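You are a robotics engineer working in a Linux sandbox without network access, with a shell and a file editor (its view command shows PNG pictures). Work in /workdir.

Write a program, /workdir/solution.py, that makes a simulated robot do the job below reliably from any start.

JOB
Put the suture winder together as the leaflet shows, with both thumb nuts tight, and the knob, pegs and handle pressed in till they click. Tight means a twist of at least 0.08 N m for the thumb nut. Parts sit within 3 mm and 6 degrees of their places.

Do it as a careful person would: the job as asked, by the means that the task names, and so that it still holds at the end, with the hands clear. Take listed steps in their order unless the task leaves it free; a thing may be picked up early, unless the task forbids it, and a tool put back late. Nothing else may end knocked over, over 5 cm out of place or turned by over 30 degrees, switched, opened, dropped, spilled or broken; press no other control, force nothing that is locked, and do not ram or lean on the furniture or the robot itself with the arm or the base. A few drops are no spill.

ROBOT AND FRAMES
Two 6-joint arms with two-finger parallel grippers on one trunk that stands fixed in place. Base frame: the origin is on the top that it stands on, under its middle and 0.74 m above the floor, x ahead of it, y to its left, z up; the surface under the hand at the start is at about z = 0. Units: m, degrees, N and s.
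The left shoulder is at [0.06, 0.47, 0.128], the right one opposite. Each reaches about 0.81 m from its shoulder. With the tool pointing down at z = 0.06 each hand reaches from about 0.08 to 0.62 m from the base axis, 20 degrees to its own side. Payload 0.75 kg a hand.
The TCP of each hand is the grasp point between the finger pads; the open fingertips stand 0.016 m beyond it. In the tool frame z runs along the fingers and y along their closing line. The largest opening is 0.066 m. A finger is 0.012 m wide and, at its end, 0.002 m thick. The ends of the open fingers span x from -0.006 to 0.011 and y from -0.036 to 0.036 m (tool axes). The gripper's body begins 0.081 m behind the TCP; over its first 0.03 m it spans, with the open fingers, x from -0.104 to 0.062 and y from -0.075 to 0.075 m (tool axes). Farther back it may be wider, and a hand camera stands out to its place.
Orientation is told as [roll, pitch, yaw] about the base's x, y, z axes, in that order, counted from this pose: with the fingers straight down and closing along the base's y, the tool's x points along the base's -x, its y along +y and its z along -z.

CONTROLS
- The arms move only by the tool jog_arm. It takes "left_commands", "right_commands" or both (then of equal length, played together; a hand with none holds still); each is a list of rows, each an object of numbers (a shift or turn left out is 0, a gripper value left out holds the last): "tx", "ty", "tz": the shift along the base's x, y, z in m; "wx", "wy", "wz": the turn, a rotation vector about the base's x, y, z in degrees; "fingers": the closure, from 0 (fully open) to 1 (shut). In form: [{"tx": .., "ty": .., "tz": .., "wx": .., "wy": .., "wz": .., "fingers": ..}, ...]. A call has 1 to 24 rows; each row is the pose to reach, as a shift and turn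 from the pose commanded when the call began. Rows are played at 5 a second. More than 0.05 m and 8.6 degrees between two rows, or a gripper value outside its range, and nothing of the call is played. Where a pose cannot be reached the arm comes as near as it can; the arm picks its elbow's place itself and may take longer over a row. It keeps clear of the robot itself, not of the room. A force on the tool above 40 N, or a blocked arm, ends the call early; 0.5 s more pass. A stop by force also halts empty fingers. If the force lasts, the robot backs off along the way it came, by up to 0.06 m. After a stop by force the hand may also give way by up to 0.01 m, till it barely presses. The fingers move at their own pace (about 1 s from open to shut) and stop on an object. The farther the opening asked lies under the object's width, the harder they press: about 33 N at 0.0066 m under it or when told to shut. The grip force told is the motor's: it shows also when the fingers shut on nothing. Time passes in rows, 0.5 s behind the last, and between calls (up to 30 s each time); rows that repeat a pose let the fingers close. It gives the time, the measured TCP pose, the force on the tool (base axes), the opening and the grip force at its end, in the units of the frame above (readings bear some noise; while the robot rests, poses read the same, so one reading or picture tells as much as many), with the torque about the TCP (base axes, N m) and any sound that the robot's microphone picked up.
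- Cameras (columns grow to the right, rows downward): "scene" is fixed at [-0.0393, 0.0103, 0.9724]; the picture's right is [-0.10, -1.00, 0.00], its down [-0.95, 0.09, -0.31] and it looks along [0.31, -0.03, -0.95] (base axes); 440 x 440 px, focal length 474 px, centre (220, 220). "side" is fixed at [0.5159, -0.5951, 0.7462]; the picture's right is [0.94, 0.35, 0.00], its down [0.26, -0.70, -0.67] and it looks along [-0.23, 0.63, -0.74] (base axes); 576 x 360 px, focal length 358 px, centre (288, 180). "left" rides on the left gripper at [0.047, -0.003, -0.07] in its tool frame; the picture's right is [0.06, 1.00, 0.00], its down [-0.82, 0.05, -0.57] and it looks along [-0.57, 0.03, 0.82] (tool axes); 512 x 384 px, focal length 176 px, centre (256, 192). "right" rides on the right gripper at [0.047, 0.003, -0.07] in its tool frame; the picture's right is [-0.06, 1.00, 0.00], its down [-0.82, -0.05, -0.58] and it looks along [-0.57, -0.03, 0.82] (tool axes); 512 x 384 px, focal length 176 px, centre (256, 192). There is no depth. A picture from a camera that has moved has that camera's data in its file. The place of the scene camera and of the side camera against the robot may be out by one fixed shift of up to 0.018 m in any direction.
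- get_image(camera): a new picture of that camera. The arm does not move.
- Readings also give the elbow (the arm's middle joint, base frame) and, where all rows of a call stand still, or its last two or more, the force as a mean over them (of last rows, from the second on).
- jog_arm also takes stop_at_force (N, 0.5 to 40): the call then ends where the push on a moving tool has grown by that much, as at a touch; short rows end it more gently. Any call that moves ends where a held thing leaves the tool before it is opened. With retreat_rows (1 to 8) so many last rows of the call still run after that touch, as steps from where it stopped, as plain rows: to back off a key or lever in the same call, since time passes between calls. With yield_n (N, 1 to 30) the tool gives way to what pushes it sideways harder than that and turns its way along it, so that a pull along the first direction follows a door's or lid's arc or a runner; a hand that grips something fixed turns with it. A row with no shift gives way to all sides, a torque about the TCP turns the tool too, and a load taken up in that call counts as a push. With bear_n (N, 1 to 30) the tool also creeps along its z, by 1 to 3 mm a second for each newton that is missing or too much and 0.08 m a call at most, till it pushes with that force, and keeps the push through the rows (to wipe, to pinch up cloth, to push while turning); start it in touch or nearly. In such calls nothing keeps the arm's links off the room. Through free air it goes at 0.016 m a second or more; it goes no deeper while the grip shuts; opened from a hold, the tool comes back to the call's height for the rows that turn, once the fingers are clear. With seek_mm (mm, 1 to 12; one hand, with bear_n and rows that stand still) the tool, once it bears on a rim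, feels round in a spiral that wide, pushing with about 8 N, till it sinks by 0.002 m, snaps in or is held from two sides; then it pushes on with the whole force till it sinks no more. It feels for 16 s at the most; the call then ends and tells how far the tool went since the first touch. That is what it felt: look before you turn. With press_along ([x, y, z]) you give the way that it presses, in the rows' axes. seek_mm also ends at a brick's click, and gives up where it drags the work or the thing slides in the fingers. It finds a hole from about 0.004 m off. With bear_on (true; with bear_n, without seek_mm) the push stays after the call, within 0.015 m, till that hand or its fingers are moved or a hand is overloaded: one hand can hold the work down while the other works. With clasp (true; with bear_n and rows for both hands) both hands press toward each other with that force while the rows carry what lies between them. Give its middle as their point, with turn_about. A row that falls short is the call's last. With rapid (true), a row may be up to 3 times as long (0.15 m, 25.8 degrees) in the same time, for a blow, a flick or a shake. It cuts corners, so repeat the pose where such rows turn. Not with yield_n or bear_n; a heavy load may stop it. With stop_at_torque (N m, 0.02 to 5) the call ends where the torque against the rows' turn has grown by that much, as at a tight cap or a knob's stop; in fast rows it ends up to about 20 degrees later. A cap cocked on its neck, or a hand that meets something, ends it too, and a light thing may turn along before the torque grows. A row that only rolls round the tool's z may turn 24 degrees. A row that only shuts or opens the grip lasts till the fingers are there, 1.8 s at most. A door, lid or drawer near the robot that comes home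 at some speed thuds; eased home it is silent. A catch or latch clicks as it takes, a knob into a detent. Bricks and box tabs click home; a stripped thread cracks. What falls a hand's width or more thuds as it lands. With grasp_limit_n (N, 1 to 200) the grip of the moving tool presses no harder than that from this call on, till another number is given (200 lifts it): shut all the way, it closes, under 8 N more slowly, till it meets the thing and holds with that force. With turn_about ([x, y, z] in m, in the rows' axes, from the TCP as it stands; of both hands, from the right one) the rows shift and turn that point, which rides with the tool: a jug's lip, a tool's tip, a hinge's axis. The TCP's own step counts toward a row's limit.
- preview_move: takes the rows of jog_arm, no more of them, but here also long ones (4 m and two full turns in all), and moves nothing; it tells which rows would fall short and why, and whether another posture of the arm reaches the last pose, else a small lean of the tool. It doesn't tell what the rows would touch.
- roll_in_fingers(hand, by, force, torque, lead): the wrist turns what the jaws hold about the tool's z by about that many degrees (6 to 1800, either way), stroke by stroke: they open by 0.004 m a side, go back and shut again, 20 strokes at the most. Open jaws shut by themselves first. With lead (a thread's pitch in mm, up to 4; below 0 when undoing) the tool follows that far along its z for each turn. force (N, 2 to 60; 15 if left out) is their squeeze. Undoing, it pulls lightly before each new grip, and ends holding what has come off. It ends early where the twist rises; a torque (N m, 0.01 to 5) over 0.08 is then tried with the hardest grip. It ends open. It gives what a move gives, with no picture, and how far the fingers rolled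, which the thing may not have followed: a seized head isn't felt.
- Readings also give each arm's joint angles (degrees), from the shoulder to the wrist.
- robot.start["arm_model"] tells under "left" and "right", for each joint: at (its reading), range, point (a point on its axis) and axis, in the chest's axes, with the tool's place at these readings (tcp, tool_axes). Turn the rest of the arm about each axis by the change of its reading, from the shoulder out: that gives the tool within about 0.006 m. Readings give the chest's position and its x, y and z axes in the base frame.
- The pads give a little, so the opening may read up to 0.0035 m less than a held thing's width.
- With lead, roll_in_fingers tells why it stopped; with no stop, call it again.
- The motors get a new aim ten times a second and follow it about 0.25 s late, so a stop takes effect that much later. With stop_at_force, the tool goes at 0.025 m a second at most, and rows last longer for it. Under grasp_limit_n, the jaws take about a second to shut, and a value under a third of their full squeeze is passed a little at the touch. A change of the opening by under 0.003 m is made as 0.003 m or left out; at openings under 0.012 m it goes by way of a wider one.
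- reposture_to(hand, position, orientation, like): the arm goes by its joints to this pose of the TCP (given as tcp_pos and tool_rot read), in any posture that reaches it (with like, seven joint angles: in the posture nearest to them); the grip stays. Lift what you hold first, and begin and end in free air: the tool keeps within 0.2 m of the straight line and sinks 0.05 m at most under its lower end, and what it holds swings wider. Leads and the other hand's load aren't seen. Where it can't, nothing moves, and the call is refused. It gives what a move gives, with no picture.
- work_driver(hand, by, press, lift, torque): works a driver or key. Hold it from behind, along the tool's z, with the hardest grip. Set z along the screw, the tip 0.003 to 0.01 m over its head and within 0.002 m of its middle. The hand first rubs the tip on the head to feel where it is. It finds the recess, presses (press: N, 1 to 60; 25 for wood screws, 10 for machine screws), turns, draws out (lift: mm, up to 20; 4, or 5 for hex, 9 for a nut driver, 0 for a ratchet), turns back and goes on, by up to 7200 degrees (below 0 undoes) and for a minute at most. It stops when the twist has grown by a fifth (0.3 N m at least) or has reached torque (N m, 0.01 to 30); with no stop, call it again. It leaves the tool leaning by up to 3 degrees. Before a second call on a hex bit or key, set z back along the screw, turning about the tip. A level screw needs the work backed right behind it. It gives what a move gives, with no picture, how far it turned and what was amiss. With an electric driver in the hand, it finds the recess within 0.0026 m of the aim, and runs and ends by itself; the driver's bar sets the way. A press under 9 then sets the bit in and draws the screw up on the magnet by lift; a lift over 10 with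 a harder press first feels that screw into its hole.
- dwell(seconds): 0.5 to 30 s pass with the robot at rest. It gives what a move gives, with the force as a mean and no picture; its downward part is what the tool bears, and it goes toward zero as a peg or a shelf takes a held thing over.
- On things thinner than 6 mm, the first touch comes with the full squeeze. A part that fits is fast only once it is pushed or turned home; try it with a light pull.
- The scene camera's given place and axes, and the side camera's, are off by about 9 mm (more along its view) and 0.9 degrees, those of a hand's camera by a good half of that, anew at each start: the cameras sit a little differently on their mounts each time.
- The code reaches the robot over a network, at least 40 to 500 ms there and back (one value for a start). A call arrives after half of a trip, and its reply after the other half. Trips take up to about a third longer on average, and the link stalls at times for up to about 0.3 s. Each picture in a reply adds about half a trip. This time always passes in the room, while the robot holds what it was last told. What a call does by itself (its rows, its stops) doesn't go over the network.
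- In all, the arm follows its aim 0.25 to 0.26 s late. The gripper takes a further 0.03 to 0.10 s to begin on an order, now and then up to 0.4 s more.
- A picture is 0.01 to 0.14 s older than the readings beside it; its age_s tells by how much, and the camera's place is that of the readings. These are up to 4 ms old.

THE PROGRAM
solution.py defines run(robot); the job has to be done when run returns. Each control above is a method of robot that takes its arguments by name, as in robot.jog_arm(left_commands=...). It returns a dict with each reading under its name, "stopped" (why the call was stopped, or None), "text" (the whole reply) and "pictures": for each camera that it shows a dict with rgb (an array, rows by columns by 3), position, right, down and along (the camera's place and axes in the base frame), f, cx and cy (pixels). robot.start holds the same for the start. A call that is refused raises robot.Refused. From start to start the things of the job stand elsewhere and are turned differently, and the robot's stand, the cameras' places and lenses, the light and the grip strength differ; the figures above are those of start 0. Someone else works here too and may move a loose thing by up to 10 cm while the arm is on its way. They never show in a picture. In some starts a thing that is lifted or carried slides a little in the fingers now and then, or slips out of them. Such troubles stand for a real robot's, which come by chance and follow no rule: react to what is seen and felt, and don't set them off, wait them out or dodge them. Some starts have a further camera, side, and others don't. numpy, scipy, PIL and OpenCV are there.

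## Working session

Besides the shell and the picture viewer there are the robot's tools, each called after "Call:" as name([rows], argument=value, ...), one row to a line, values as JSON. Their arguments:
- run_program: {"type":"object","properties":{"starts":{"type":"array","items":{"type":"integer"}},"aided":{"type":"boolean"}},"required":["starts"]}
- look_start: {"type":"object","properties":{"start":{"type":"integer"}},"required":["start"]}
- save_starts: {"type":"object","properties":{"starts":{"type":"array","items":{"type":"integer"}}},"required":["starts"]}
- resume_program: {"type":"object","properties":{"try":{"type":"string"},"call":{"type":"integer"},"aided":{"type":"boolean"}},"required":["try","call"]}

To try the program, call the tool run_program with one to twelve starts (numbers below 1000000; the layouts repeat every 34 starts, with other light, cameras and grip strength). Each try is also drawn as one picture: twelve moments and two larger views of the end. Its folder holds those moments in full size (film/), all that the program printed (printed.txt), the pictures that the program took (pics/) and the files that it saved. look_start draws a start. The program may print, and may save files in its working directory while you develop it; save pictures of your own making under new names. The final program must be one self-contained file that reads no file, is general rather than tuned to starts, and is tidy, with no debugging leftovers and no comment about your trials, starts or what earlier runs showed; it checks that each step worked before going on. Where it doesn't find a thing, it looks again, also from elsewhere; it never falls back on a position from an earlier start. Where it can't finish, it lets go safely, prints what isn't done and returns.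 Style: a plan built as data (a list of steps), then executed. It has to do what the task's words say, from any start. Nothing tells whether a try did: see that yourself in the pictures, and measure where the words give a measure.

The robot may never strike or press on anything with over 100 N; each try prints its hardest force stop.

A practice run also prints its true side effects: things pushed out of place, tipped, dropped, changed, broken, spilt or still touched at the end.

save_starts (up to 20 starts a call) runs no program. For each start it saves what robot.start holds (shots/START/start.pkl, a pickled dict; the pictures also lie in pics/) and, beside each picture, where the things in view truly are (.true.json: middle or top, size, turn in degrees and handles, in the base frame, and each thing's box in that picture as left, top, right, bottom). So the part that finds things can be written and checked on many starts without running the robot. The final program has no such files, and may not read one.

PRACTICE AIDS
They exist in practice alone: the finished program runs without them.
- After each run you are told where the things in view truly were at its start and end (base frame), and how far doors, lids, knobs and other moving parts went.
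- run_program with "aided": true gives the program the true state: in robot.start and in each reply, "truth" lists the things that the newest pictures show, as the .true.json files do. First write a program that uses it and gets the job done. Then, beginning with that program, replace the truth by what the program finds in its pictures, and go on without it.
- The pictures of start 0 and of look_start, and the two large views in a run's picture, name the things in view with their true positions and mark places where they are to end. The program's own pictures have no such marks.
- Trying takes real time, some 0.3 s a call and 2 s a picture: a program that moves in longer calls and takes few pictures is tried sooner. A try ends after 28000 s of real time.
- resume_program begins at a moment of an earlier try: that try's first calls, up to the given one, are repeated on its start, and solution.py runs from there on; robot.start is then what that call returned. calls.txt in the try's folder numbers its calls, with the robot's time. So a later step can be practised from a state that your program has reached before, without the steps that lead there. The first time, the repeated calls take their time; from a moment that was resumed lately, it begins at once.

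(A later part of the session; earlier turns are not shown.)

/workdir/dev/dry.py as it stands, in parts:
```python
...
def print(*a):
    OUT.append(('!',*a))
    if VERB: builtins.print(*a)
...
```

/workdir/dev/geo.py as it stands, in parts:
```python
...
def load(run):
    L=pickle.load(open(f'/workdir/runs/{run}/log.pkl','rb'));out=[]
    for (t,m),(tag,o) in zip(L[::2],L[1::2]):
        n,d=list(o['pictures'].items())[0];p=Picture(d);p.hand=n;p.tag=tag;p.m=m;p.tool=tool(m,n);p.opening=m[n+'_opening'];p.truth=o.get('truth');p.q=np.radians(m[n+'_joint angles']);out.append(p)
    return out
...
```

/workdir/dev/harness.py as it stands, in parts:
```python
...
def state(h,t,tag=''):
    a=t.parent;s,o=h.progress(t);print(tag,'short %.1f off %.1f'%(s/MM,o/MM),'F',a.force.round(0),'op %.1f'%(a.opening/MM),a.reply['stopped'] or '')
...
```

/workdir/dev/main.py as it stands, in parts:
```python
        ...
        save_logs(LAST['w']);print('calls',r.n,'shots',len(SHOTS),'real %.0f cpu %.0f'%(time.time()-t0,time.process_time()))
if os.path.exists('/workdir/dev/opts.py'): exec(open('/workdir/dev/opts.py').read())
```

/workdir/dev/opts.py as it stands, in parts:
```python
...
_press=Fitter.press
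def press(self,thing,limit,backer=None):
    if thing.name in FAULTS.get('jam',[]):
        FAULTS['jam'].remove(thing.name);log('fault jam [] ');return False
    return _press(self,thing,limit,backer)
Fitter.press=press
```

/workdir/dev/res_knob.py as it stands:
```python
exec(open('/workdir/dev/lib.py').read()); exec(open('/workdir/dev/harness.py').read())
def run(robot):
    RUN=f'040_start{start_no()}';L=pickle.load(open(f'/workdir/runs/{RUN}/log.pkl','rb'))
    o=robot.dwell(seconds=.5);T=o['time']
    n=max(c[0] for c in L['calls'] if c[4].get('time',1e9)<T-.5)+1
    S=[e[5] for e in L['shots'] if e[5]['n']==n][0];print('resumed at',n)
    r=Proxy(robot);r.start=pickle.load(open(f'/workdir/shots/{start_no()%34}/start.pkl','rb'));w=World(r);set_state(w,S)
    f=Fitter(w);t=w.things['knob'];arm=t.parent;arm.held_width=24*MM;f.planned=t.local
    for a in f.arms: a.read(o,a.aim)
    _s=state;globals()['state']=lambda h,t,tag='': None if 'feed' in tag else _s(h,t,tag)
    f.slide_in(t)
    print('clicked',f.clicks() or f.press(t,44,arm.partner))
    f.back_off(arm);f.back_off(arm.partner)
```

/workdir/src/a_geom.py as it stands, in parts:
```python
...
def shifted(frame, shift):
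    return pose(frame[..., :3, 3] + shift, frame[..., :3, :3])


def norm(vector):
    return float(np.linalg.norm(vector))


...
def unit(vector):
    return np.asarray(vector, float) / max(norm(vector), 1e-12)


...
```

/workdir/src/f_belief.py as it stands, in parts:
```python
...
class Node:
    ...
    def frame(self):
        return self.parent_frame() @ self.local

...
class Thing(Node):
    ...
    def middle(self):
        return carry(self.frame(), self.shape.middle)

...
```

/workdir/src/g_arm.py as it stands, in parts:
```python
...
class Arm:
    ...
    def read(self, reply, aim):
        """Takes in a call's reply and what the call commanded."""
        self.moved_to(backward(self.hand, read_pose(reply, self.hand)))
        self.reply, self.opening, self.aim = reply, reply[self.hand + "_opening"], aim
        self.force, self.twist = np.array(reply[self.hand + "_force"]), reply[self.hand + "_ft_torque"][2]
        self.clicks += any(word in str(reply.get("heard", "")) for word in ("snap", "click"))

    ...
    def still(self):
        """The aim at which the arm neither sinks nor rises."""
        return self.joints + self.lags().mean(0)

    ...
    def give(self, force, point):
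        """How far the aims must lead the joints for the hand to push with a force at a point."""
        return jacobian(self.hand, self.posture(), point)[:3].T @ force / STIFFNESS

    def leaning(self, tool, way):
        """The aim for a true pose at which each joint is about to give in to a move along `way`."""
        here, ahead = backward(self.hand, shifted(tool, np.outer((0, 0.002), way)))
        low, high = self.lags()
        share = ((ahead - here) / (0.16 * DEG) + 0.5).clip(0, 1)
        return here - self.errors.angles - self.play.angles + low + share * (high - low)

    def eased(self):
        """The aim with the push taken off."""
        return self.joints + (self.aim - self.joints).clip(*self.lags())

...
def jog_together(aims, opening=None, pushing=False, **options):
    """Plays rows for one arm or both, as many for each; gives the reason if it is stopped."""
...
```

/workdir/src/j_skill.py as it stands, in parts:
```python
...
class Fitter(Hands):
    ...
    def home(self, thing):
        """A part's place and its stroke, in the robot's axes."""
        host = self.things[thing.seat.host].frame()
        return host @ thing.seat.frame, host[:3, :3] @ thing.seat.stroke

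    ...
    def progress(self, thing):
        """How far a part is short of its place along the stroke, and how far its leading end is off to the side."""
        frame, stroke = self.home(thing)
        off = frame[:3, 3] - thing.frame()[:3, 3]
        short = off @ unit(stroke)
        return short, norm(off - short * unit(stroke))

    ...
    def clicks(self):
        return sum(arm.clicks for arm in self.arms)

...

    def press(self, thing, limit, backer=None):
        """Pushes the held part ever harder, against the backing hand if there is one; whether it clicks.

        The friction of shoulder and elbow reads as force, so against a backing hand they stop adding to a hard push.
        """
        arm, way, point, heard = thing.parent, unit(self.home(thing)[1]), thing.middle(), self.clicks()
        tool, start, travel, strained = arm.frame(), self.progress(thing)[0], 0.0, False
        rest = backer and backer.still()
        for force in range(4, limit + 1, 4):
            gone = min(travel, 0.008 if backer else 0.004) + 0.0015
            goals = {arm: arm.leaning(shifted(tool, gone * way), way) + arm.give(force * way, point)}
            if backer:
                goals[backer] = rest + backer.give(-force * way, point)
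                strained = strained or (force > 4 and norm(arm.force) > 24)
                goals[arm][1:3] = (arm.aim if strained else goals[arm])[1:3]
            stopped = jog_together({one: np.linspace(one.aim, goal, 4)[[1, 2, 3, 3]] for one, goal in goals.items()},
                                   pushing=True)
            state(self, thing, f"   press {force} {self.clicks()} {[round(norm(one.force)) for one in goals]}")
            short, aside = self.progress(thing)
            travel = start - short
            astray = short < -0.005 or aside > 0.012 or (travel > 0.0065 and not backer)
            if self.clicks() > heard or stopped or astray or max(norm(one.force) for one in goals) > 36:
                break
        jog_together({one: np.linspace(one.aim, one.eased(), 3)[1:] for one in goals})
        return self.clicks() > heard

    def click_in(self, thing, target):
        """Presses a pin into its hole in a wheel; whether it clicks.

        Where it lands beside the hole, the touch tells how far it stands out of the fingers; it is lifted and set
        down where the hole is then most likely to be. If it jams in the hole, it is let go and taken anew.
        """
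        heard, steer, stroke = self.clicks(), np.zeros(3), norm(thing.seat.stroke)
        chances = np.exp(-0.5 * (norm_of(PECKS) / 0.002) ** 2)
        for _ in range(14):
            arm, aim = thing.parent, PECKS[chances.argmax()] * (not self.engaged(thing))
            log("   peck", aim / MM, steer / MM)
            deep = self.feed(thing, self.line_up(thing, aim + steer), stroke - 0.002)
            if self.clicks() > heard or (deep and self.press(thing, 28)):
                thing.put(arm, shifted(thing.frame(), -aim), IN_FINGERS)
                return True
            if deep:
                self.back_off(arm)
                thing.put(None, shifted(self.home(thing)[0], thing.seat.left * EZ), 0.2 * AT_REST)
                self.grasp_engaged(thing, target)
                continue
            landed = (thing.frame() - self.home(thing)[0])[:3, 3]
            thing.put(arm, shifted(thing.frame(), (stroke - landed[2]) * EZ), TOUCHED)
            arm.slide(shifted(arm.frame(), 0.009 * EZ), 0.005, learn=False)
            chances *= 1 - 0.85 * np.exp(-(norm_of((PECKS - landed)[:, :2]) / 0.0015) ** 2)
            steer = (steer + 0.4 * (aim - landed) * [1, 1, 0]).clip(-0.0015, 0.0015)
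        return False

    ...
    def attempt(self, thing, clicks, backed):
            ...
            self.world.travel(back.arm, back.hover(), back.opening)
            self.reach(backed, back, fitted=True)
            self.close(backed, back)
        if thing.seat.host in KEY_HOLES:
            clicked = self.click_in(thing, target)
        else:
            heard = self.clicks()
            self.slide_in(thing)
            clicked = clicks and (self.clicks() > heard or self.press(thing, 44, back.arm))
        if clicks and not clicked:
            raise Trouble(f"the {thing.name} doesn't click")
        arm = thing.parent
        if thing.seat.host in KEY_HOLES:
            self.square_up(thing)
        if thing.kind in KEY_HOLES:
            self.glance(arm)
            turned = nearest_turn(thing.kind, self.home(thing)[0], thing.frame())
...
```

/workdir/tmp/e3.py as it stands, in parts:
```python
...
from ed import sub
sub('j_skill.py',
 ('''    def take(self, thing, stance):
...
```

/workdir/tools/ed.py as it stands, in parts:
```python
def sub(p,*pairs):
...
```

Call:
resume_program(try="040_start65", call=175)

```text
start 65: the program ran to its end; ended at 353 s after 24 calls; force stops 0; side effects: none; picture: runs/047_start65/film.png
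truly, at the start (base frame, m): winder base middle [0.244, 0.061, 0.04], turned -179.0 degrees; yellow line reel middle [0.412, 0.287, 0.055], turned -45.0 degrees; reel axle middle [0.32, 0.303, 0.022], turned -165.0 degrees; guide roller middle [0.123, 0.193, 0.01], turned 172.0 degrees; winding wheel middle [0.114, -0.192, 0.014], turned -99.0 degrees; crank wheel middle [0.569, -0.337, 0.014], turned -89.0 degrees; axle knob middle [0.329, 0.229, 0.022], turned -174.0 degrees; thumb nut middle [0.228, -0.433, 0.006], turned -74.0 degrees; thumb nut middle [0.229, -0.283, 0.006], turned 141.0 degrees; winding peg middle [0.347, -0.208, 0.038], turned -73.0 degrees; winding peg middle [0.36, -0.251, 0.038], turned -73.0 degrees; crank handle middle [0.239, -0.198, 0.008], turned -76.0 degrees; leaflet middle [0.602, -0.027, 0.133], turned -86.0 degrees; peg block middle [0.36, -0.251, 0.009], turned -73.0 degrees; spool rest middle [0.372, 0.283, 0.017], turned -84.0 degrees
truly, at the end (base frame, m): winder base middle [0.244, 0.061, 0.04], turned -179.0 degrees; yellow line reel middle [0.331, 0.037, 0.061], turned 92.0 degrees; reel axle middle [0.334, 0.036, 0.066], turned -89.0 degrees; guide roller middle [0.123, 0.193, 0.01], turned 172.0 degrees; winding wheel middle [0.114, -0.192, 0.014], turned -99.0 degrees; crank wheel middle [0.569, -0.337, 0.014], turned -89.0 degrees; axle knob middle [0.304, 0.036, 0.066], turned -89.0 degrees; thumb nut middle [0.228, -0.433, 0.006], turned -74.0 degrees; thumb nut middle [0.229, -0.283, 0.006], turned 141.0 degrees; winding peg middle [0.347, -0.208, 0.038], turned -73.0 degrees; winding peg middle [0.36, -0.251, 0.038], turned -73.0 degrees; crank handle middle [0.239, -0.198, 0.008], turned -76.0 degrees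; leaflet middle [0.602, -0.027, 0.133], turned -86.0 degrees; spool rest middle [0.371, 0.283, 0.017], turned -84.0 degrees; peg block middle [0.36, -0.251, 0.009], turned -73.0 degrees
resumed at 175
   in hand ((0.75), (0.72)) [ 0.28  0.11 -0.57 -0.14 -0.22 -0.66] ['base', 'rest', 'block']
   in hand ((0.69), (0.7)) [ 0.42  0.14 -0.85 -0.21 -0.25 -1.01] ['base', 'rest', 'block']
   in hand ((0.7), (0.71)) [ 0.58  0.16 -1.14 -0.23 -0.48 -1.18] ['base', 'rest', 'block']
   seek 0 short 1.3 off 0.6 F [-2.  4. -3.] op 22.8 
   in hand ((0.6), (0.58)) [ 0.59  0.23 -1.4  -0.26 -1.59 -1.6 ] ['base', 'rest', 'block']
   press 4 0 [18, 13] short 1.4 off 0.6 F [-12.  13.  -2.] op 22.8 
   press 8 0 [24, 19] short 1.3 off 0.6 F [-19.  15.   0.] op 22.8 
   press 12 2 [19, 19] short 0.5 off 0.6 F [-18.   5.   5.] op 22.9 
clicked True
```

Call:
resume_program(try="040_start58", call=167)

```text
start 58: the program ran to its end; ended at 352 s after 19 calls; force stops 0; side effects: none; picture: runs/048_start58/film.png
truly, at the start (base frame, m): winder base middle [0.322, 0.03, 0.04], turned -95.0 degrees; yellow line reel middle [0.404, 0.354, 0.055], turned -36.0 degrees; reel axle middle [0.31, 0.355, 0.022], turned -156.0 degrees; guide roller middle [0.187, 0.091, 0.01], turned 10.0 degrees; winding wheel middle [0.43, -0.292, 0.014], turned -98.0 degrees; crank wheel middle [0.09, -0.287, 0.014], turned -100.0 degrees; axle knob middle [0.33, 0.284, 0.022], turned -165.0 degrees; thumb nut middle [0.447, -0.019, 0.006], turned -122.0 degrees; thumb nut middle [0.124, 0.024, 0.006], turned 56.0 degrees; winding peg middle [0.283, -0.241, 0.038], turned -90.0 degrees; winding peg middle [0.282, -0.286, 0.038], turned -90.0 degrees; crank handle middle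 [0.251, -0.182, 0.008], turned 10.0 degrees; spool rest middle [0.365, 0.344, 0.017], turned -75.0 degrees; leaflet middle [0.582, 0.035, 0.133], turned -90.0 degrees; peg block middle [0.282, -0.286, 0.009], turned -90.0 degrees
truly, at the end (base frame, m): winder base middle [0.322, 0.03, 0.04], turned -95.0 degrees; yellow line reel middle [0.355, 0.115, 0.061], turned -5.0 degrees; reel axle middle [0.354, 0.117, 0.066], turned -5.0 degrees; guide roller middle [0.187, 0.091, 0.01], turned 10.0 degrees; winding wheel middle [0.43, -0.292, 0.014], turned -98.0 degrees; crank wheel middle [0.09, -0.287, 0.014], turned -100.0 degrees; axle knob middle [0.352, 0.086, 0.066], turned 175.0 degrees; thumb nut middle [0.447, -0.019, 0.006], turned -122.0 degrees; thumb nut middle [0.124, 0.024, 0.006], turned 56.0 degrees; winding peg middle [0.283, -0.241, 0.038], turned -90.0 degrees; winding peg middle [0.282, -0.286, 0.038], turned -90.0 degrees; crank handle middle [0.251, -0.182, 0.008], turned 10.0 degrees; leaflet middle [0.582, 0.035, 0.133], turned -90.0 degrees; spool rest middle [0.365, 0.344, 0.017], turned -75.0 degrees; peg block middle [0.282, -0.286, 0.009], turned -90.0 degrees
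resumed at 167
   in hand ((0.63), (0.65)) [-0.02 -0.01 -0.06 -0.19  0.27 -0.31] ['base']
   in hand ((0.62), (0.63)) [ 0.2   0.02 -0.29 -0.16  0.2  -0.26] ['base']
   press 4 0 [21, 8] short 0.1 off 1.2 F [-10. -18.   3.] op 22.4 
   press 8 0 [35, 14] short 0.0 off 1.2 F [-16. -31.   3.] op 22.4 
   press 12 0 [37, 16] short 0.0 off 1.2 F [-16. -34.   5.] op 22.4 
clicked False
```

```bash
cd /workdir && cp tmp/src_040/*.py src/ && cat > tmp/e1.py <<'E'
import sys; sys.path.insert(0,'tools')
from ed import sub
sub('j_skill.py',(("    def press(self, thing, limit, backer=None):","    def click_in("),'''    def push_until_click(self, thing, aims_for):
        """Pushes the held part ever harder, with the aims that a function gives for a force; whether it clicks."""
        heard, start = self.clicks(), self.progress(thing)[0]
        for force in range(4, 29, 4):
            goals = aims_for(force * unit(self.home(thing)[1]), start - self.progress(thing)[0])
            stopped = jog_together({arm: np.linspace(arm.aim, goal, 4)[[1, 2, 3, 3]] for arm, goal in goals.items()},
                                   pushing=True)
            state(self, thing, f"   press {force} {self.clicks()} {[round(norm(one.force)) for one in goals]}")
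            short, aside = self.progress(thing)
            astray = short < -0.005 or aside > 0.012 or start - short > 0.0065 * len(goals)
            if self.clicks() > heard or stopped or astray or norm(thing.parent.force) > 36:
                break
        jog_together({arm: np.linspace(arm.aim, arm.eased(), 3)[1:] for arm in goals})
        return self.clicks() > heard

    def press(self, thing):
        """Presses the held part on along its stroke; whether it clicks."""
        arm, tool, point = thing.parent, thing.parent.frame(), thing.middle()

        def aims_for(force, travel):
            ahead = shifted(tool, (min(travel, 0.004) + 0.0015) * unit(force))
            return {arm: arm.leaning(ahead, unit(force)) + arm.give(force, point)}
        return self.push_until_click(thing, aims_for)

    def clamp(self, thing):
        """Presses the held part against what the other hand holds; whether it clicks.

        No allowance is made for the joints' friction: sideways it would read as an overload.
        """
        arm, point, rests = thing.parent, thing.middle(), {arm: arm.still() for arm in self.arms}

        def aims_for(force, _):
            return {one: rests[one] + one.give(force if one is arm else -force, point) for one in self.arms}
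        return self.push_until_click(thing, aims_for)

'''),("self.press(thing, 28)","self.press(thing)"),("self.press(thing, 44, back.arm)","self.clamp(thing)"))
E
python3 tmp/e1.py; sed -i 's/f.press(t,44,arm.partner)/f.clamp(t)/' dev/res_knob.py; cp dev/res_knob.py solution.py
```

```text
(no output)
```

Call:
resume_program(try="040_start58", call=167)

```text
start 58: the program ran to its end; ended at 352 s after 19 calls; force stops 0; side effects: none; picture: runs/049_start58/film.png
truly, at the start (base frame, m): winder base middle [0.322, 0.03, 0.04], turned -95.0 degrees; yellow line reel middle [0.404, 0.354, 0.055], turned -36.0 degrees; reel axle middle [0.31, 0.355, 0.022], turned -156.0 degrees; guide roller middle [0.187, 0.091, 0.01], turned 10.0 degrees; winding wheel middle [0.43, -0.292, 0.014], turned -98.0 degrees; crank wheel middle [0.09, -0.287, 0.014], turned -100.0 degrees; axle knob middle [0.33, 0.284, 0.022], turned -165.0 degrees; thumb nut middle [0.447, -0.019, 0.006], turned -122.0 degrees; thumb nut middle [0.124, 0.024, 0.006], turned 56.0 degrees; winding peg middle [0.283, -0.241, 0.038], turned -90.0 degrees; winding peg middle [0.282, -0.286, 0.038], turned -90.0 degrees; crank handle middle [0.251, -0.182, 0.008], turned 10.0 degrees; spool rest middle [0.365, 0.344, 0.017], turned -75.0 degrees; leaflet middle [0.582, 0.035, 0.133], turned -90.0 degrees; peg block middle [0.282, -0.286, 0.009], turned -90.0 degrees
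truly, at the end (base frame, m): winder base middle [0.322, 0.03, 0.04], turned -95.0 degrees; yellow line reel middle [0.355, 0.114, 0.061], turned -6.0 degrees; reel axle middle [0.354, 0.116, 0.066], turned -6.0 degrees; guide roller middle [0.187, 0.091, 0.01], turned 10.0 degrees; winding wheel middle [0.43, -0.292, 0.014], turned -98.0 degrees; crank wheel middle [0.09, -0.287, 0.014], turned -100.0 degrees; axle knob middle [0.352, 0.087, 0.066], turned 174.0 degrees; thumb nut middle [0.447, -0.019, 0.006], turned -122.0 degrees; thumb nut middle [0.124, 0.024, 0.006], turned 56.0 degrees; winding peg middle [0.283, -0.241, 0.038], turned -90.0 degrees; winding peg middle [0.282, -0.286, 0.038], turned -90.0 degrees; crank handle middle [0.251, -0.182, 0.008], turned 10.0 degrees; leaflet middle [0.582, 0.035, 0.133], turned -90.0 degrees; spool rest middle [0.365, 0.344, 0.017], turned -75.0 degrees; peg block middle [0.282, -0.286, 0.009], turned -90.0 degrees
resumed at 167
   in hand ((0.63), (0.54)) [ 0.1  -0.01 -0.19 -0.09  0.33 -0.14] ['base']
   in hand ((0.59), (0.59)) [ 0.3   0.01 -0.42 -0.01  0.36  0.  ] ['base']
   press 4 0 [8, 4] short 0.5 off 1.3 F [ 1. -4.  1.] op 22.4 
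   press 8 0 [13, 7] short 0.5 off 1.4 F [ 5. -5.  1.] op 22.4 
   press 12 2 [15, 12] short 0.3 off 1.3 F [  4. -11.   4.] op 22.4 
clicked True
```

Call:
resume_program(try="040_start64", call=162)

```text
start 64: the program ran to its end; ended at 317 s after 26 calls; force stops 1, the hardest at 40 N; side effects: none; picture: runs/050_start64/film.png
truly, at the start (base frame, m): winder base middle [0.41, -0.027, 0.04], turned -93.0 degrees; yellow line reel middle [0.383, 0.281, 0.055], turned -81.0 degrees; reel axle middle [0.318, 0.348, 0.022], turned 159.0 degrees; guide roller middle [0.255, 0.154, 0.01], turned 98.0 degrees; winding wheel middle [0.138, -0.088, 0.014], turned -30.0 degrees; crank wheel middle [0.08, -0.272, 0.014], turned -9.0 degrees; axle knob middle [0.282, 0.282, 0.022], turned 150.0 degrees; thumb nut middle [0.231, 0.062, 0.006], turned 139.0 degrees; thumb nut middle [0.33, -0.228, 0.006], turned 54.0 degrees; winding peg middle [0.41, -0.224, 0.038], turned -104.0 degrees; winding peg middle [0.399, -0.267, 0.038], turned -104.0 degrees; crank handle middle [0.235, -0.283, 0.008], turned 159.0 degrees; peg block middle [0.399, -0.267, 0.009], turned -104.0 degrees; spool rest middle [0.348, 0.301, 0.017], turned -120.0 degrees; leaflet middle [0.635, -0.002, 0.133], turned -90.0 degrees
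truly, at the end (base frame, m): winder base middle [0.41, -0.027, 0.04], turned -93.0 degrees; yellow line reel middle [0.44, 0.058, 0.061], turned -3.0 degrees; reel axle middle [0.439, 0.06, 0.066], turned -3.0 degrees; guide roller middle [0.255, 0.154, 0.01], turned 98.0 degrees; winding wheel middle [0.138, -0.088, 0.014], turned -30.0 degrees; crank wheel middle [0.08, -0.272, 0.014], turned -9.0 degrees; axle knob middle [0.438, 0.03, 0.066], turned 177.0 degrees; thumb nut middle [0.231, 0.062, 0.006], turned 139.0 degrees; thumb nut middle [0.33, -0.228, 0.006], turned 54.0 degrees; winding peg middle [0.41, -0.224, 0.038], turned -104.0 degrees; winding peg middle [0.399, -0.267, 0.038], turned -104.0 degrees; crank handle middle [0.235, -0.283, 0.008], turned 159.0 degrees; leaflet middle [0.635, -0.002, 0.133], turned -90.0 degrees; spool rest middle [0.347, 0.301, 0.017], turned -120.0 degrees; peg block middle [0.399, -0.267, 0.009], turned -104.0 degrees
resumed at 162
   in hand ((0.5), (0.58)) [ 0.3  -0.01 -0.17 -0.04  0.46 -0.06] ['base']
   in hand ((0.53), (0.59)) [ 0.41  0.01 -0.27 -0.03  0.49 -0.04] ['base', 'rest']
   in hand ((0.52), (0.55)) [ 0.39  0.04  0.04 -0.05  0.52 -0.08] ['base', 'rest']
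   seek 0 short -1.3 off 1.4 F [-9. -7. -2.] op 22.5 
   in hand ((0.54), (0.57)) [ 0.51  0.04 -0.3   0.01  1.54  0.03] ['base', 'rest']
   press 4 0 [4, 4] short -1.3 off 1.0 F [-0. -4. -2.] op 22.5 
   press 8 0 [8, 12] short -1.3 off 1.0 F [ -2. -11.  -2.] op 22.5 
   press 12 0 [13, 13] short -1.4 off 1.0 F [  1. -13.   0.] op 22.5 
   press 16 2 [19, 23] short -1.4 off 0.9 F [ -4. -23.   0.] op 22.5 
clicked True
```

Call:
resume_program(try="040_start68", call=146)

```text
start 68: the program ran to its end; ended at 282 s after 20 calls; force stops 0; side effects: none; picture: runs/051_start68/film.png
truly, at the start (base frame, m): winder base middle [0.284, 0.02, 0.04], turned -157.0 degrees; yellow line reel middle [0.413, 0.284, 0.055], turned -42.0 degrees; reel axle middle [0.32, 0.295, 0.022], turned -162.0 degrees; guide roller middle [0.21, 0.256, 0.01], turned 73.0 degrees; winding wheel middle [0.402, -0.301, 0.014], turned -75.0 degrees; crank wheel middle [0.21, -0.365, 0.014], turned -91.0 degrees; axle knob middle [0.333, 0.221, 0.022], turned -171.0 degrees; thumb nut middle [0.139, -0.276, 0.006], turned 112.0 degrees; thumb nut middle [0.406, -0.205, 0.006], turned 65.0 degrees; winding peg middle [0.307, -0.191, 0.038], turned -93.0 degrees; winding peg middle [0.304, -0.236, 0.038], turned -93.0 degrees; crank handle middle [0.226, -0.227, 0.008], turned 171.0 degrees; peg block middle [0.304, -0.236, 0.009], turned -93.0 degrees; leaflet middle [0.631, -0.013, 0.133], turned -90.0 degrees; spool rest middle [0.374, 0.277, 0.017], turned -81.0 degrees
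truly, at the end (base frame, m): winder base middle [0.284, 0.02, 0.04], turned -157.0 degrees; yellow line reel middle [0.374, 0.03, 0.061], turned -67.0 degrees; reel axle middle [0.375, 0.031, 0.066], turned -67.0 degrees; guide roller middle [0.21, 0.256, 0.01], turned 73.0 degrees; winding wheel middle [0.402, -0.301, 0.014], turned -75.0 degrees; crank wheel middle [0.21, -0.365, 0.014], turned -91.0 degrees; axle knob middle [0.348, 0.02, 0.066], turned 112.0 degrees; thumb nut middle [0.139, -0.276, 0.006], turned 112.0 degrees; thumb nut middle [0.406, -0.205, 0.006], turned 65.0 degrees; winding peg middle [0.307, -0.191, 0.038], turned -93.0 degrees; winding peg middle [0.304, -0.236, 0.038], turned -93.0 degrees; crank handle middle [0.226, -0.227, 0.008], turned 171.0 degrees; leaflet middle [0.631, -0.013, 0.133], turned -90.0 degrees; peg block middle [0.304, -0.236, 0.009], turned -93.0 degrees; spool rest middle [0.374, 0.277, 0.017], turned -81.0 degrees
resumed at 146
   in hand ((0.74), (0.73)) [ 0.06  0.04 -0.18 -0.05 -0.25 -0.23] ['base', 'rest']
   in hand ((0.75), (0.73)) [ 0.11  0.06 -0.31 -0.08 -0.4  -0.4 ] ['base', 'rest']
   press 4 0 [8, 18] short 2.1 off 0.5 F [-2. -8.  1.] op 22.8 
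   press 8 0 [15, 30] short 2.2 off 0.5 F [ -4. -14.   4.] op 22.8 
   press 12 0 [17, 18] short 2.1 off 0.6 F [ -9. -14.   2.] op 22.8 
   press 16 2 [21, 22] short 1.0 off 0.3 F [-14. -16.   2.] op 22.8 
clicked True
```

```bash
cd /workdir && tail -30 runs/050_start64/calls.txt | cut -c1-200
```

```text
159 284.9 s jog_arm
160 284.9 s get_image
161 286.4 s jog_arm
162 286.5 s get_image
163 287.9 s dwell
164 287.9 s get_image
165 289.9 s jog_arm
166 290.0 s get_image
167 292.0 s jog_arm
168 293.2 s jog_arm
169 294.5 s jog_arm
170 295.8 s jog_arm
171 296.7 s jog_arm
172 297.9 s jog_arm
173 298.9 s jog_arm
174 300.1 s jog_arm
175 300.1 s get_image
176 302.9 s jog_arm
177 303.7 s reposture_to
178 304.5 s reposture_to
179 304.6 s get_image
180 306.1 s jog_arm
181 307.5 s jog_arm
182 308.9 s jog_arm
183 310.3 s jog_arm
184 311.2 s jog_arm
185 312.2 s jog_arm
186 314.0 s jog_arm
187 315.0 s jog_arm
188 316.9 s jog_arm
```

```bash
cd /workdir && python3 - <<'E'
import sys; sys.path.insert(0,'tools')
from ed import sub
sub('j_skill.py',("def push_until_click(self, thing, aims_for):","def push_until_click(self, thing, aims_for, most_travel):"),
("start - short > 0.0065 * len(goals)","start - short > most_travel"),
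("""arm.give(force, point)}
        return self.push_until_click(thing, aims_for)""","""arm.give(force, point)}
        return self.push_until_click(thing, aims_for, 0.0065)"""),
("""for one in self.arms}
        return self.push_until_click(thing, aims_for)""","""for one in self.arms}
        return self.push_until_click(thing, aims_for, 0.012)"""),
("No allowance is made for the joints' friction: sideways it would read as an overload.","No allowance is made for the joints' friction, since in a level push it would read as an overload."))
s=open('dev/opts.py').read()
s=s.replace("def press(self,thing,limit,backer=None):","def press(self,thing):").replace("_press(self,thing,limit,backer)","_press(self,thing)")
open('dev/opts.py','w').write(s)
E
for d in runs/0[0-4]*; do f=$d/printed.txt; [ -f $f ] && grep -H "slipped" $f; done | sed 's/printed.txt:Mishap with the//' | cut -c6-120 | tail -60
```

```text
025_start3/ first nut: the first nut slipped out of the right hand.
028_start12/ crank wheel: the crank wheel slipped out of the left hand.
029_start10/ first nut: the winding wheel slipped out of the left hand.
029_start10/ first peg: the reel slipped out of the right hand.
031_start25/ first nut: the first nut slipped out of the right hand.
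032_start35/ second nut: the second nut slipped out of the right hand.
034_start53/ crank wheel: the crank wheel slipped out of the right hand.
034_start57/ first nut: the first nut slipped out of the right hand.
035_start2/ first peg: the first peg slipped out of the right hand.
036_start1/ first peg: the first peg slipped out of the right hand.
037_start42/ second peg: the second peg slipped out of the right hand.
```

```bash
cd /workdir; for r in 025_start3 028_start12 031_start25; do echo $r; grep -B5 "slipped" runs/$r/dev.txt | cut -c1-140 | head -8; done; python3 - <<'E'
import pickle,glob,numpy as np
for R in sorted(glob.glob('/workdir/runs/0[2-4]*/log.pkl')):
    if R.split('/')[3][:3] in('033','035','036','037','038','039'): continue
    try: L=pickle.load(open(R,'rb'))['calls']
    except Exception as e: continue
    for i,(n,tag,k,a,o) in enumerate(L):
        if 'left the tool' in str(o.get('stopped')):
            h='left' if 'left_commands' in a else 'right'
            prev=[c for c in L[:i] if c[2]=='jog_arm'][-3:]
            print(R.split('/')[3],n,tag,[(np.array(c[4][h+'_tcp_pos'])*1000).round().tolist() for c in prev],(np.array(o[h+'_tcp_pos'])*1000).round(),o['stopped'][:40],len(a[h+'_commands']))
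E
```

```text
025_start3
   seated? [-47.41 319.53] 0.14
   plan 0.98 right 
   reach ((0.7), (0.7)) ['base', 'block']
   reach ((0.67), (0.73)) ['base', 'block']
   closed 20.7 32.8
Mishap with the first nut: the first nut slipped out of the right hand.
028_start12
   plan 0.19 left 
   reach 0.88 ['base', 'rest']
   reach ((0.78), (0.81)) ['base', 'rest']
   closed 24.8 30.9
   in hand ((0.67), (0.67)) [ 0.09 -0.01 -0.47 -0.15 -0.06  0.57] ['base']
Mishap with the crank wheel: the crank wheel slipped out of the left hand.
031_start25
   plan 0.86 right 
   reach ((0.71), (0.7)) ['base']
   reach 0.81 []
   closed 20.7 32.5
   in hand ((0.73), (0.73)) [ 0.25 -0.06  0.17 -0.25  0.21  0.07] []
Mishap with the first nut: the first nut slipped out of the right hand.
025_start3 119 first nut [[120.0, -267.0, 38.0], [118.0, -271.0, 22.0], [118.0, -272.0, 21.0]] [ 118. -271.   56.] stopped in row 7 (right hand): the held  7
025_start3 474 second nut [[364.0, -70.0, 72.0], [363.0, -70.0, 72.0], [363.0, -67.0, 72.0]] [355. -67.  73.] stopped in row 1 (right hand): the held  1
028_start12 286 crank wheel [[166.0, 6.0, 36.0], [165.0, 7.0, 36.0], [165.0, 8.0, 69.0]] [226.  27. 114.] stopped in row 5 (left hand): the held t 13
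029_start1 429 second nut [[356.0, -94.0, 69.0], [356.0, -95.0, 69.0], [356.0, -95.0, 69.0]] [364. -99.  70.] stopped in row 1 (right hand): the held  1Traceback (most recent call last):
  File "<stdin>", line 10, in <module>
KeyError: 'right_commands'
```

```bash
cd /workdir && cat src/h2_find.py
```

```text
# ---------------------------------------------------------------- finding things

def spins(step, full=360):
    return pose(rotation=rz(np.radians(np.arange(0, full, step))))


@dataclass
class Look:
    """A thing's most telling patch: its paint, radius and middle (mm); and the tilts at which the thing can rest,
    the usual one first, each with the span of turns on the table that look different; and the turn after which
    it looks nearly the same."""
    paint: str
    size: float
    anchor: tuple
    tilts: dict
    twin: float = 360


LOOKS = {
    "base": Look("blue", 100, (0, 0, 14), {0: 360}, 180),
    "leaflet": Look("blue", 30, (80, -71, 44), {0: 360}),
    "rest": Look("wood", 85, (0, 0, 10), {0: 360}, 90),
    "block": Look("wood", 35, (0, 0, 14), {0: 180}),
    "reel": Look("black", 30, (0, 0, 10.5), {90: 180, 0: 1}),
    "axle": Look("black", 11, (0, 0, 61), {80.8: 360, 180: 1}),
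    "knob": Look("red", 11, (0, 0, 9), {90: 360, 0: 1, 180: 1}, 180),
    "roller": Look("white", 12, (0, 0, 10), {0: 1, 90: 180}),
    "winding wheel": Look("white", 41, (0, 0, 10), {0: 1}),
    "crank wheel": Look("red", 36, (0, 0, 10), {0: 1}),
    "nut": Look("brass", 11, (0, 0, 6), {0: 1, 90: 180}),
    "peg": Look("steel", 10, (0, 0, 31), {90: 180}),
    "handle": Look("black", 11, (0, 0, 28), {90: 360}, 180),
}


@functools.cache
def resting(kind, tilt=None):
    """The pose in which a thing rests at a tilt, with its patch over the origin."""
    tilt = next(iter(LOOKS[kind].tilts)) if tilt is None else tilt
    rotation = ry(tilt * DEG)
    lowest = (SHAPES[kind].skin(0.002)[0] @ rotation[2]).min() if tilt else 0
    return pose(-np.r_[(rotation @ LOOKS[kind].anchor)[:2] * MM, lowest], rotation)


NESTS = {
    "reel": ("rest", [at_mm(-10.5, 40, 54.5, ry(90 * DEG))]),
    "axle": ("rest", [at_mm(9, -50, 21.8, ry(-90 * DEG))]),
    "knob": ("rest", [at_mm(40.2, -48.8, 21.5, ry(90 * DEG))]),
    "peg": ("block", [at_mm(x, 0, 7) for x in BLOCK_HOLES]),
}
KEY_HOLES = {"winding wheel": np.array([(-PEG_CIRCLE, 0, 13), (PEG_CIRCLE, 0, 13)]) * MM,
             "crank wheel": np.array([(HANDLE_CIRCLE, 0, 13)]) * MM}


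def likeness(hues, paint):
    """How likely hues are for a paint, with room for odd ones."""
    return (1 + misfit(hues, paint) / 6) ** -4.5 / PAINT_SPREAD.prod(1)[paint]


def alike(thing, frame, other):
    """Whether two poses have a thing at about the same spot with its axis the same way."""
    return frame[:3, 2] @ other[:3, 2] > 0.85 and norm(carry(frame - other, thing.shape.middle)) < 0.012


class Scan:
    """A picture set against all that is expected in it, to find what isn't."""

    def __init__(self, shot, bodies):
        self.shot, self.picture, self.eye = shot, shot.picture, shot.frame()
        self.view, self.hues = inverse(self.eye), hue(shot.picture.smooth)
        pixels = np.mgrid[1:self.picture.size[1]:3, 1:self.picture.size[0]:3][::-1].transpose(1, 2, 0)
        self.rays = self.picture.rays(pixels)
        self.depth, self.paint = np.full(pixels.shape[:2], np.inf), np.full(pixels.shape[:2], PAINT["any"])
        self.expect(bodies)

    def expect(self, bodies):
        depth, paint = (found.reshape(self.depth.shape) for found in cast(bodies, self.rays.reshape(-1, 3)))
        self.paint, self.depth = np.where(depth < self.depth, paint, self.paint), np.minimum(depth, self.depth)

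    def at(self, points, margin=0.004):
        """For points in the robot's axes: whether they can be seen, their hues, and the paint expected there."""
        seen = points @ self.view[:3, :3].T + self.view[:3, 3]
        pixels = self.picture.project(seen)
        column, row = np.moveaxis((pixels + 0.5).clip(0, self.picture.size - 1).astype(int), -1, 0)
        behind, depth = self.paint[row // 3, column // 3], self.depth[row // 3, column // 3]
        visible = (seen[..., 2] > 0.02) & self.picture.inside(pixels, 1) & (seen[..., 2] < depth + margin)
        return visible & (behind != PAINT["mask"]), self.hues[row, column], behind

    def chances(self, points, paints, margin=0.004):
        """The chances that points show the paints, what is expected behind them, or something else; 0 if hidden."""
        visible, hues, behind = self.at(points, margin)
        chances = np.array([likeness(hues, paints), likeness(hues, behind) + 0.3 * likeness(hues, PAINT["table"]),
                            0.5 * likeness(hues, PAINT["any"])])
        return chances * (visible / chances.sum(0))

    def template(self, shape, frame):
        """Points on the face that a shape shows, their paints, and points just outside its outline."""
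        local = self.view @ frame
        corners = self.picture.project(carry(local, shape.skin(shape.radius / 4)[0]))
        low, high = (corner.clip(-60, self.picture.size + 60) for corner in (corners.min(0), corners.max(0)))
        step = max(np.sqrt((high - low).prod() / 300), 0.8)
        pixels = np.stack(np.meshgrid(*(np.arange(a - 2.5 * step, b + 3 * step, step) for a, b in zip(low, high))), -1)
        rays = self.picture.rays(pixels)
        depth, paint = (a.reshape(rays.shape[:2]) for a in cast([(shape, local)], rays.reshape(-1, 3)))
        depth = np.minimum(depth, 9.0)
        near, far = (cv2.erode(depth, np.ones((size, size))) for size in (3, 5))
        inside, halo = (depth < 9) & (paint != PAINT["mask"]), (far < 9) & (near == 9)
        return (carry(self.eye, rays[inside] * depth[inside, None]), paint[inside],
                carry(self.eye, rays[halo] * far[halo, None]))

    def agreement(self, template, moves, lonely):
        """How well a template, moved in each of some ways, agrees with the picture, and how much of it is seen.

        `lonely` is how much it counts that its surroundings look as expected.
        """
        points, paints, halo = template
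        if len(points) < 6 or len(halo) < 6:
            return np.zeros((2, len(moves)))
        own, usual, odd = self.chances(carry(moves, points), paints).mean(-1)
        more, _, clutter = self.chances(carry(moves, halo), np.bincount(paints).argmax()).mean(-1)
        return np.array([own - lonely * (more + clutter), own + usual + odd])


class Finder:
    """Searches some pictures for things."""

    CELL = 0.005

    def __init__(self, world, shots, things):
        self.world, self.sought = world, list(things)
        self.scans = [Scan(shot, world.bodies(shot, things)) for shot in shots]
        self.grid = np.mgrid[tuple(slice(*span, self.CELL) for span in Obstacles.WALLS.T)].transpose(1, 2, 0)
        self.heights = np.zeros(self.grid.shape[:2])
        self.usable = np.min([norm_of(self.grid - shoulder[:2]) for shoulder in SHOULDERS.values()], 0) < 0.75
        self.usable &= norm_of(self.grid) > 0.065
        for (x, y, _), (back, radius) in itertools.product(SHOULDERS.values(), ((0, 0.12), (0.13, 0.09))):
            self.usable &= norm_of(self.grid - (x - back, y)) > radius
        for thing in world.known():
            if thing not in things and not isinstance(thing.parent, Arm):
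                self.pile(thing)

    def cells(self, points):
        return tuple(((points[..., :2] - self.grid[0, 0]) / self.CELL + 0.5).astype(int)
                     .clip(0, np.array(self.heights.shape) - 1).T)

    def pile(self, thing):
        if thing.kind == "leaflet":
            local = carry(inverse(thing.frame()), np.dstack([self.grid, 0 * self.heights]))
            self.usable &= (abs(local[..., :2]) > thing.shape.high[:2] + 0.01).any(-1)
        else:
            points = thing.points()
            np.maximum.at(self.heights, self.cells(points), points[:, 2])
            self.usable[self.cells(points)] &= thing.shape.radius > 0.04

    def seeds(self, kind, count):
        """Spots where the pictures agree on a patch of the thing's paint and size."""
        look, votes = LOOKS[kind], np.zeros((2, *self.heights.shape))
        points = np.dstack([self.grid, self.heights + carry(resting(kind), np.array(look.anchor) * MM)[2]])
        for scan in self.scans:
            chances = scan.chances(points, PAINT[look.paint], 0.01)
            votes += np.array([chances[0], chances.sum(0)]) / norm_of(points - scan.eye[:3, 3]).clip(0.15)
        votes, size = self.usable * votes[0] / (votes[1] + 1), 0.5 * look.size * MM / self.CELL
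        merit = cv2.GaussianBlur(votes, (0, 0), size) - cv2.GaussianBlur(votes, (0, 0), 2.2 * size)
        for _ in range(count):
            best = np.unravel_index(merit.argmax(), merit.shape)
            if merit[best] < 0.015:
                return
            merit[norm_of(self.grid - self.grid[best]) < 2 * look.size * MM] = 0
            yield np.r_[self.grid[best], self.heights[best]]

    def views(self, shape, frame, count):
        """The scans that show the most of a shape."""
        points = carry(frame, shape.skin(shape.radius / 2)[0])
        merits = [scan.at(points)[0].mean() ** 2 / (norm(points.mean(0) - scan.eye[:3, 3]) + 0.1)
                  for scan in self.scans]
        return [self.scans[k] for k in np.argsort(merits)[::-1][:count] if merits[k] > 0.1]

    def climb(self, kind, frame, scans, reach, swing, lonely=1.0):
        """Shifts and turns a pose on the table to where it agrees best with the scans; gives its score too."""
        templates = [scan.template(SHAPES[kind], frame) for scan in scans]
        middle = pose(carry(frame, np.array(LOOKS[kind].anchor) * MM))
        steps = np.array(list(itertools.product((0, -1, 1), (0, -1, 1), (0, -1, 1) if swing else (0,))))
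        move, lonely = np.zeros(3), lonely * np.interp(SHAPES[kind].radius, (0.06, 0.12, 0.25), (1.5, 0.8, 0.2))
        for scale in (0.6, 0.4, 0.25, 0.12):
            tries = move + scale * steps * [reach, reach, swing]
            moves = middle @ pose(tries * [1, 1, 0], rz(tries[:, 2])) @ inverse(middle)
            total, seen = sum(scan.agreement(template, moves, lonely) for scan, template in zip(scans, templates))
            scores = total / (0.7 * seen + 0.3 * len(scans))
            move, score, best = tries[scores.argmax()], scores.max(), moves[scores.argmax()]
        return score, best @ frame

    def tried(self, kind, frames, lonely=1.0):
        """Scores of poses as they are, give or take a little."""
        return [self.climb(kind, frame, scans, 0.005, 0, lonely) for frame in frames
                if (scans := self.views(SHAPES[kind], frame, 4))]

    def anywhere(self, kind, count, views):
        """Up to `count` scored poses in which a thing may lie about, sifted by so many views."""
        look, shape, rough, found = LOOKS[kind], SHAPES[kind], [], []
        scale = np.repeat([min(shape.radius, 0.08), 0.8], 3)
        for spot in self.seeds(kind, 2 * views):
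            for order, (tilt, span) in enumerate(look.tilts.items()):
                for frame in pose(spot) @ spins(30, span) @ resting(kind, tilt):
                    scans, swing = self.views(shape, frame, 4), (span > 1) * 15 * DEG
                    if scans:
                        score, frame = self.climb(kind, frame, scans[:views], 0.7 * look.size * MM, swing)
                        rough.append((score - 0.1 * bool(order), 0.1 * bool(order), frame, scans, swing))
        for _, handicap, frame, scans, swing in sorted(rough, key=lambda entry: -entry[0]):
            if len(found) < count and all(norm(difference(frame, other) / scale) > 0.7 for _, other in found):
                for share in (1, 0.4):
                    score, frame = self.climb(kind, frame, scans, 0.4 * share * look.size * MM, share * swing)
                found.append((score - handicap, frame))
        return [(score, frame) for score, frame in found
                if shape.radius > 0.04 or self.usable[self.cells(carry(frame, shape.middle))]]

    def merit(self, thing, score, frame):
        """Adds to a pose's score how well its edges fit, and how well the parts that nest in the thing do."""
        scans, doubt = self.views(thing.shape, frame, 3), spread_of(2 + thing.shape.radius / MM / 20, 3)
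        fits = [fit(scan.picture, thing.shape, scan.view @ frame, doubt, self.world.bodies(scan.shot, self.sought))
                for scan in scans]
        guests = {other.kind for other in self.sought if NESTS.get(other.kind, ("",))[0] == thing.name}
        nested = [score for kind in guests for score, _ in self.tried(kind, frame @ np.array(NESTS[kind][1]), 0)]
        extent = 1 if thing.kind in GRIPS else min(sum(found.points for found in fits) * MM / thing.shape.radius, 1)
        return score + extent * np.mean([found.plain_share for found in fits] or 0) + 0.3 * sum(nested)

    def keyed(self, thing, frame, scans):
        """The wheel turned so that its holes lie on the dark spots."""
        frames, darkness = frame @ spins(3), 0
        for scan in scans:
            visible, hues, _ = scan.at(carry(frames, KEY_HOLES[thing.kind]))
            if visible.any():
                contrast = (np.median(hues[visible, 0]) - hues[..., 0]) * visible
                darkness = darkness + contrast.sum(1) / norm(frame[:3, 3] - scan.eye[:3, 3])
        return frames[np.argmax(sum(np.roll(darkness, k) for k in range(-2, 3)))]

    def choose(self, thing, places, trusted):
        """The best pose for a thing, at one of some likely places or else anywhere; None if none will do.

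        Where it matches a trusted pose, that tells which end of it is which. A spot where the hand has more than
        once come away empty counts for less.
        """
        look, enough = LOOKS[thing.kind], 0.65 if thing.kind == "peg" else 0.8 if thing.kind in GRIPS else 1.1
        taken = [other.middle() for other in self.world.known()
                 if other.kind == thing.kind and other not in self.sought]

        def rated(scored, bonus=0.0):
            return [(self.merit(thing, score, frame) + bonus - 0.6 * max(thing.letdowns_at(frame) - 1, 0), frame)
                    for score, frame in scored if score > -0.3
                    and all(norm((carry(frame, thing.shape.middle) - spot)[:2]) > 0.016 for spot in taken)]

        found = rated(self.tried(thing.kind, places), 0.3)
        for plenty, count, views in ((0.75 if thing.kind == "peg" else 1.75, 4, 2), (enough + 0.1, 12, 4)):
            if max([merit for merit, _ in found], default=0) < plenty:
                found += rated(self.anywhere(thing.kind, count, views), -0.35 * (thing.kind == "peg"))
        log("find", thing.name, len(self.scans), str([(round(float(score), 2), (carry(f, thing.shape.middle) / MM).round().astype(int).tolist()) for score, f in sorted(found, key=lambda e: -e[0])[:3]]).replace(" ", ""))
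        merit, frame = max(found, key=lambda entry: entry[0], default=(0, None))
        if merit < enough:
            return None
        if look.twin < 360 and carry(frame, thing.shape.middle)[2] < thing.shape.radius + 0.002:
            pivot = pose(carry(frame, np.array(look.anchor) * MM))
            found = rated(self.tried(thing.kind, pivot @ spins(look.twin) @ inverse(pivot) @ frame))
            log("  twins", [round(float(m), 2) for m, _ in found])
            frame = max(found, key=lambda entry: entry[0] + 0.6 * any(alike(thing, entry[1], at) for at in trusted),
                        default=(0, frame))[1]
        return frame

    def find(self, thing, places=()):
        """Looks for a thing, first where it was, at the given places and in its nests; believes it if it is there."""
        host, nests = NESTS.get(thing.kind, ("base", []))
        host = self.world.things[host]
        nests = [host.frame() @ nest for nest in nests if host.known]
        places = list(places) + nests
        frame = self.choose(thing, [thing.frame()] * thing.known + places, [thing.frame()] * thing.ends_known + places)
        if frame is None:
            return False
        self.sought.remove(thing)
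        scans = self.views(thing.shape, frame, 4)
        slack = 2 + thing.shape.radius / MM / 20
        nest = next((nest for nest in nests if norm(carry(nest - frame, thing.shape.middle)) < 0.01), None)
        if nest is not None and thing.kind == "peg":
            frame, slack = nest, 0.7
        thing.put(None if nest is None else host, frame, spread_of((slack, slack, 0.3), (0.1, 0.1, 4)))
        self.refine(thing, scans)
        if thing.kind in KEY_HOLES:
            thing.put(None, self.keyed(thing, thing.frame(), scans), spread_of((1, 1, 0.3), (0.1, 0.1, 4)))
            self.refine(thing, scans[:2])
        self.pile(thing)
        for scan in self.scans:
            scan.expect([(thing.shape, scan.view @ thing.frame())])
        return True

    def refine(self, thing, scans):
        for scan in scans:
            self.world.measure(scan.shot, thing)

    def calibrate(self):
        """Learns the arms' errors and the cameras' mounts from how the base looks in each picture."""
        world, base = self.world, self.world.things["base"]
        scans, guesses = self.views(base.shape, base.frame(), len(self.scans)), []
        for scan in scans:
            frame = base.frame()
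            for reach, swing in ((0.06, 10 * DEG), (0.02, 4 * DEG)):
                _, frame = self.climb("base", frame, [scan], reach, swing)
            guesses.append(scan.view @ frame)
        for _ in range(2):
            for arm in world.arms.values():
                arm.forget()
            base.put(None, base.frame(), spread_of((30, 30, 0.1), (0.05, 0.05, 5)))
            for scan in self.scans:
                world.measure_fingers(scan.shot)
            seen = set()
            for k, shot in enumerate(scan.shot for scan in scans):
                found = world.outline_fit(shot, base, shot.frame() @ guesses[k])
                good = world.believe(shot, base, found, 0.6)
                guesses[k] = found.frame if good else inverse(shot.frame()) @ base.frame()
                seen |= {shot.arm} if good else set()
        return seen
```

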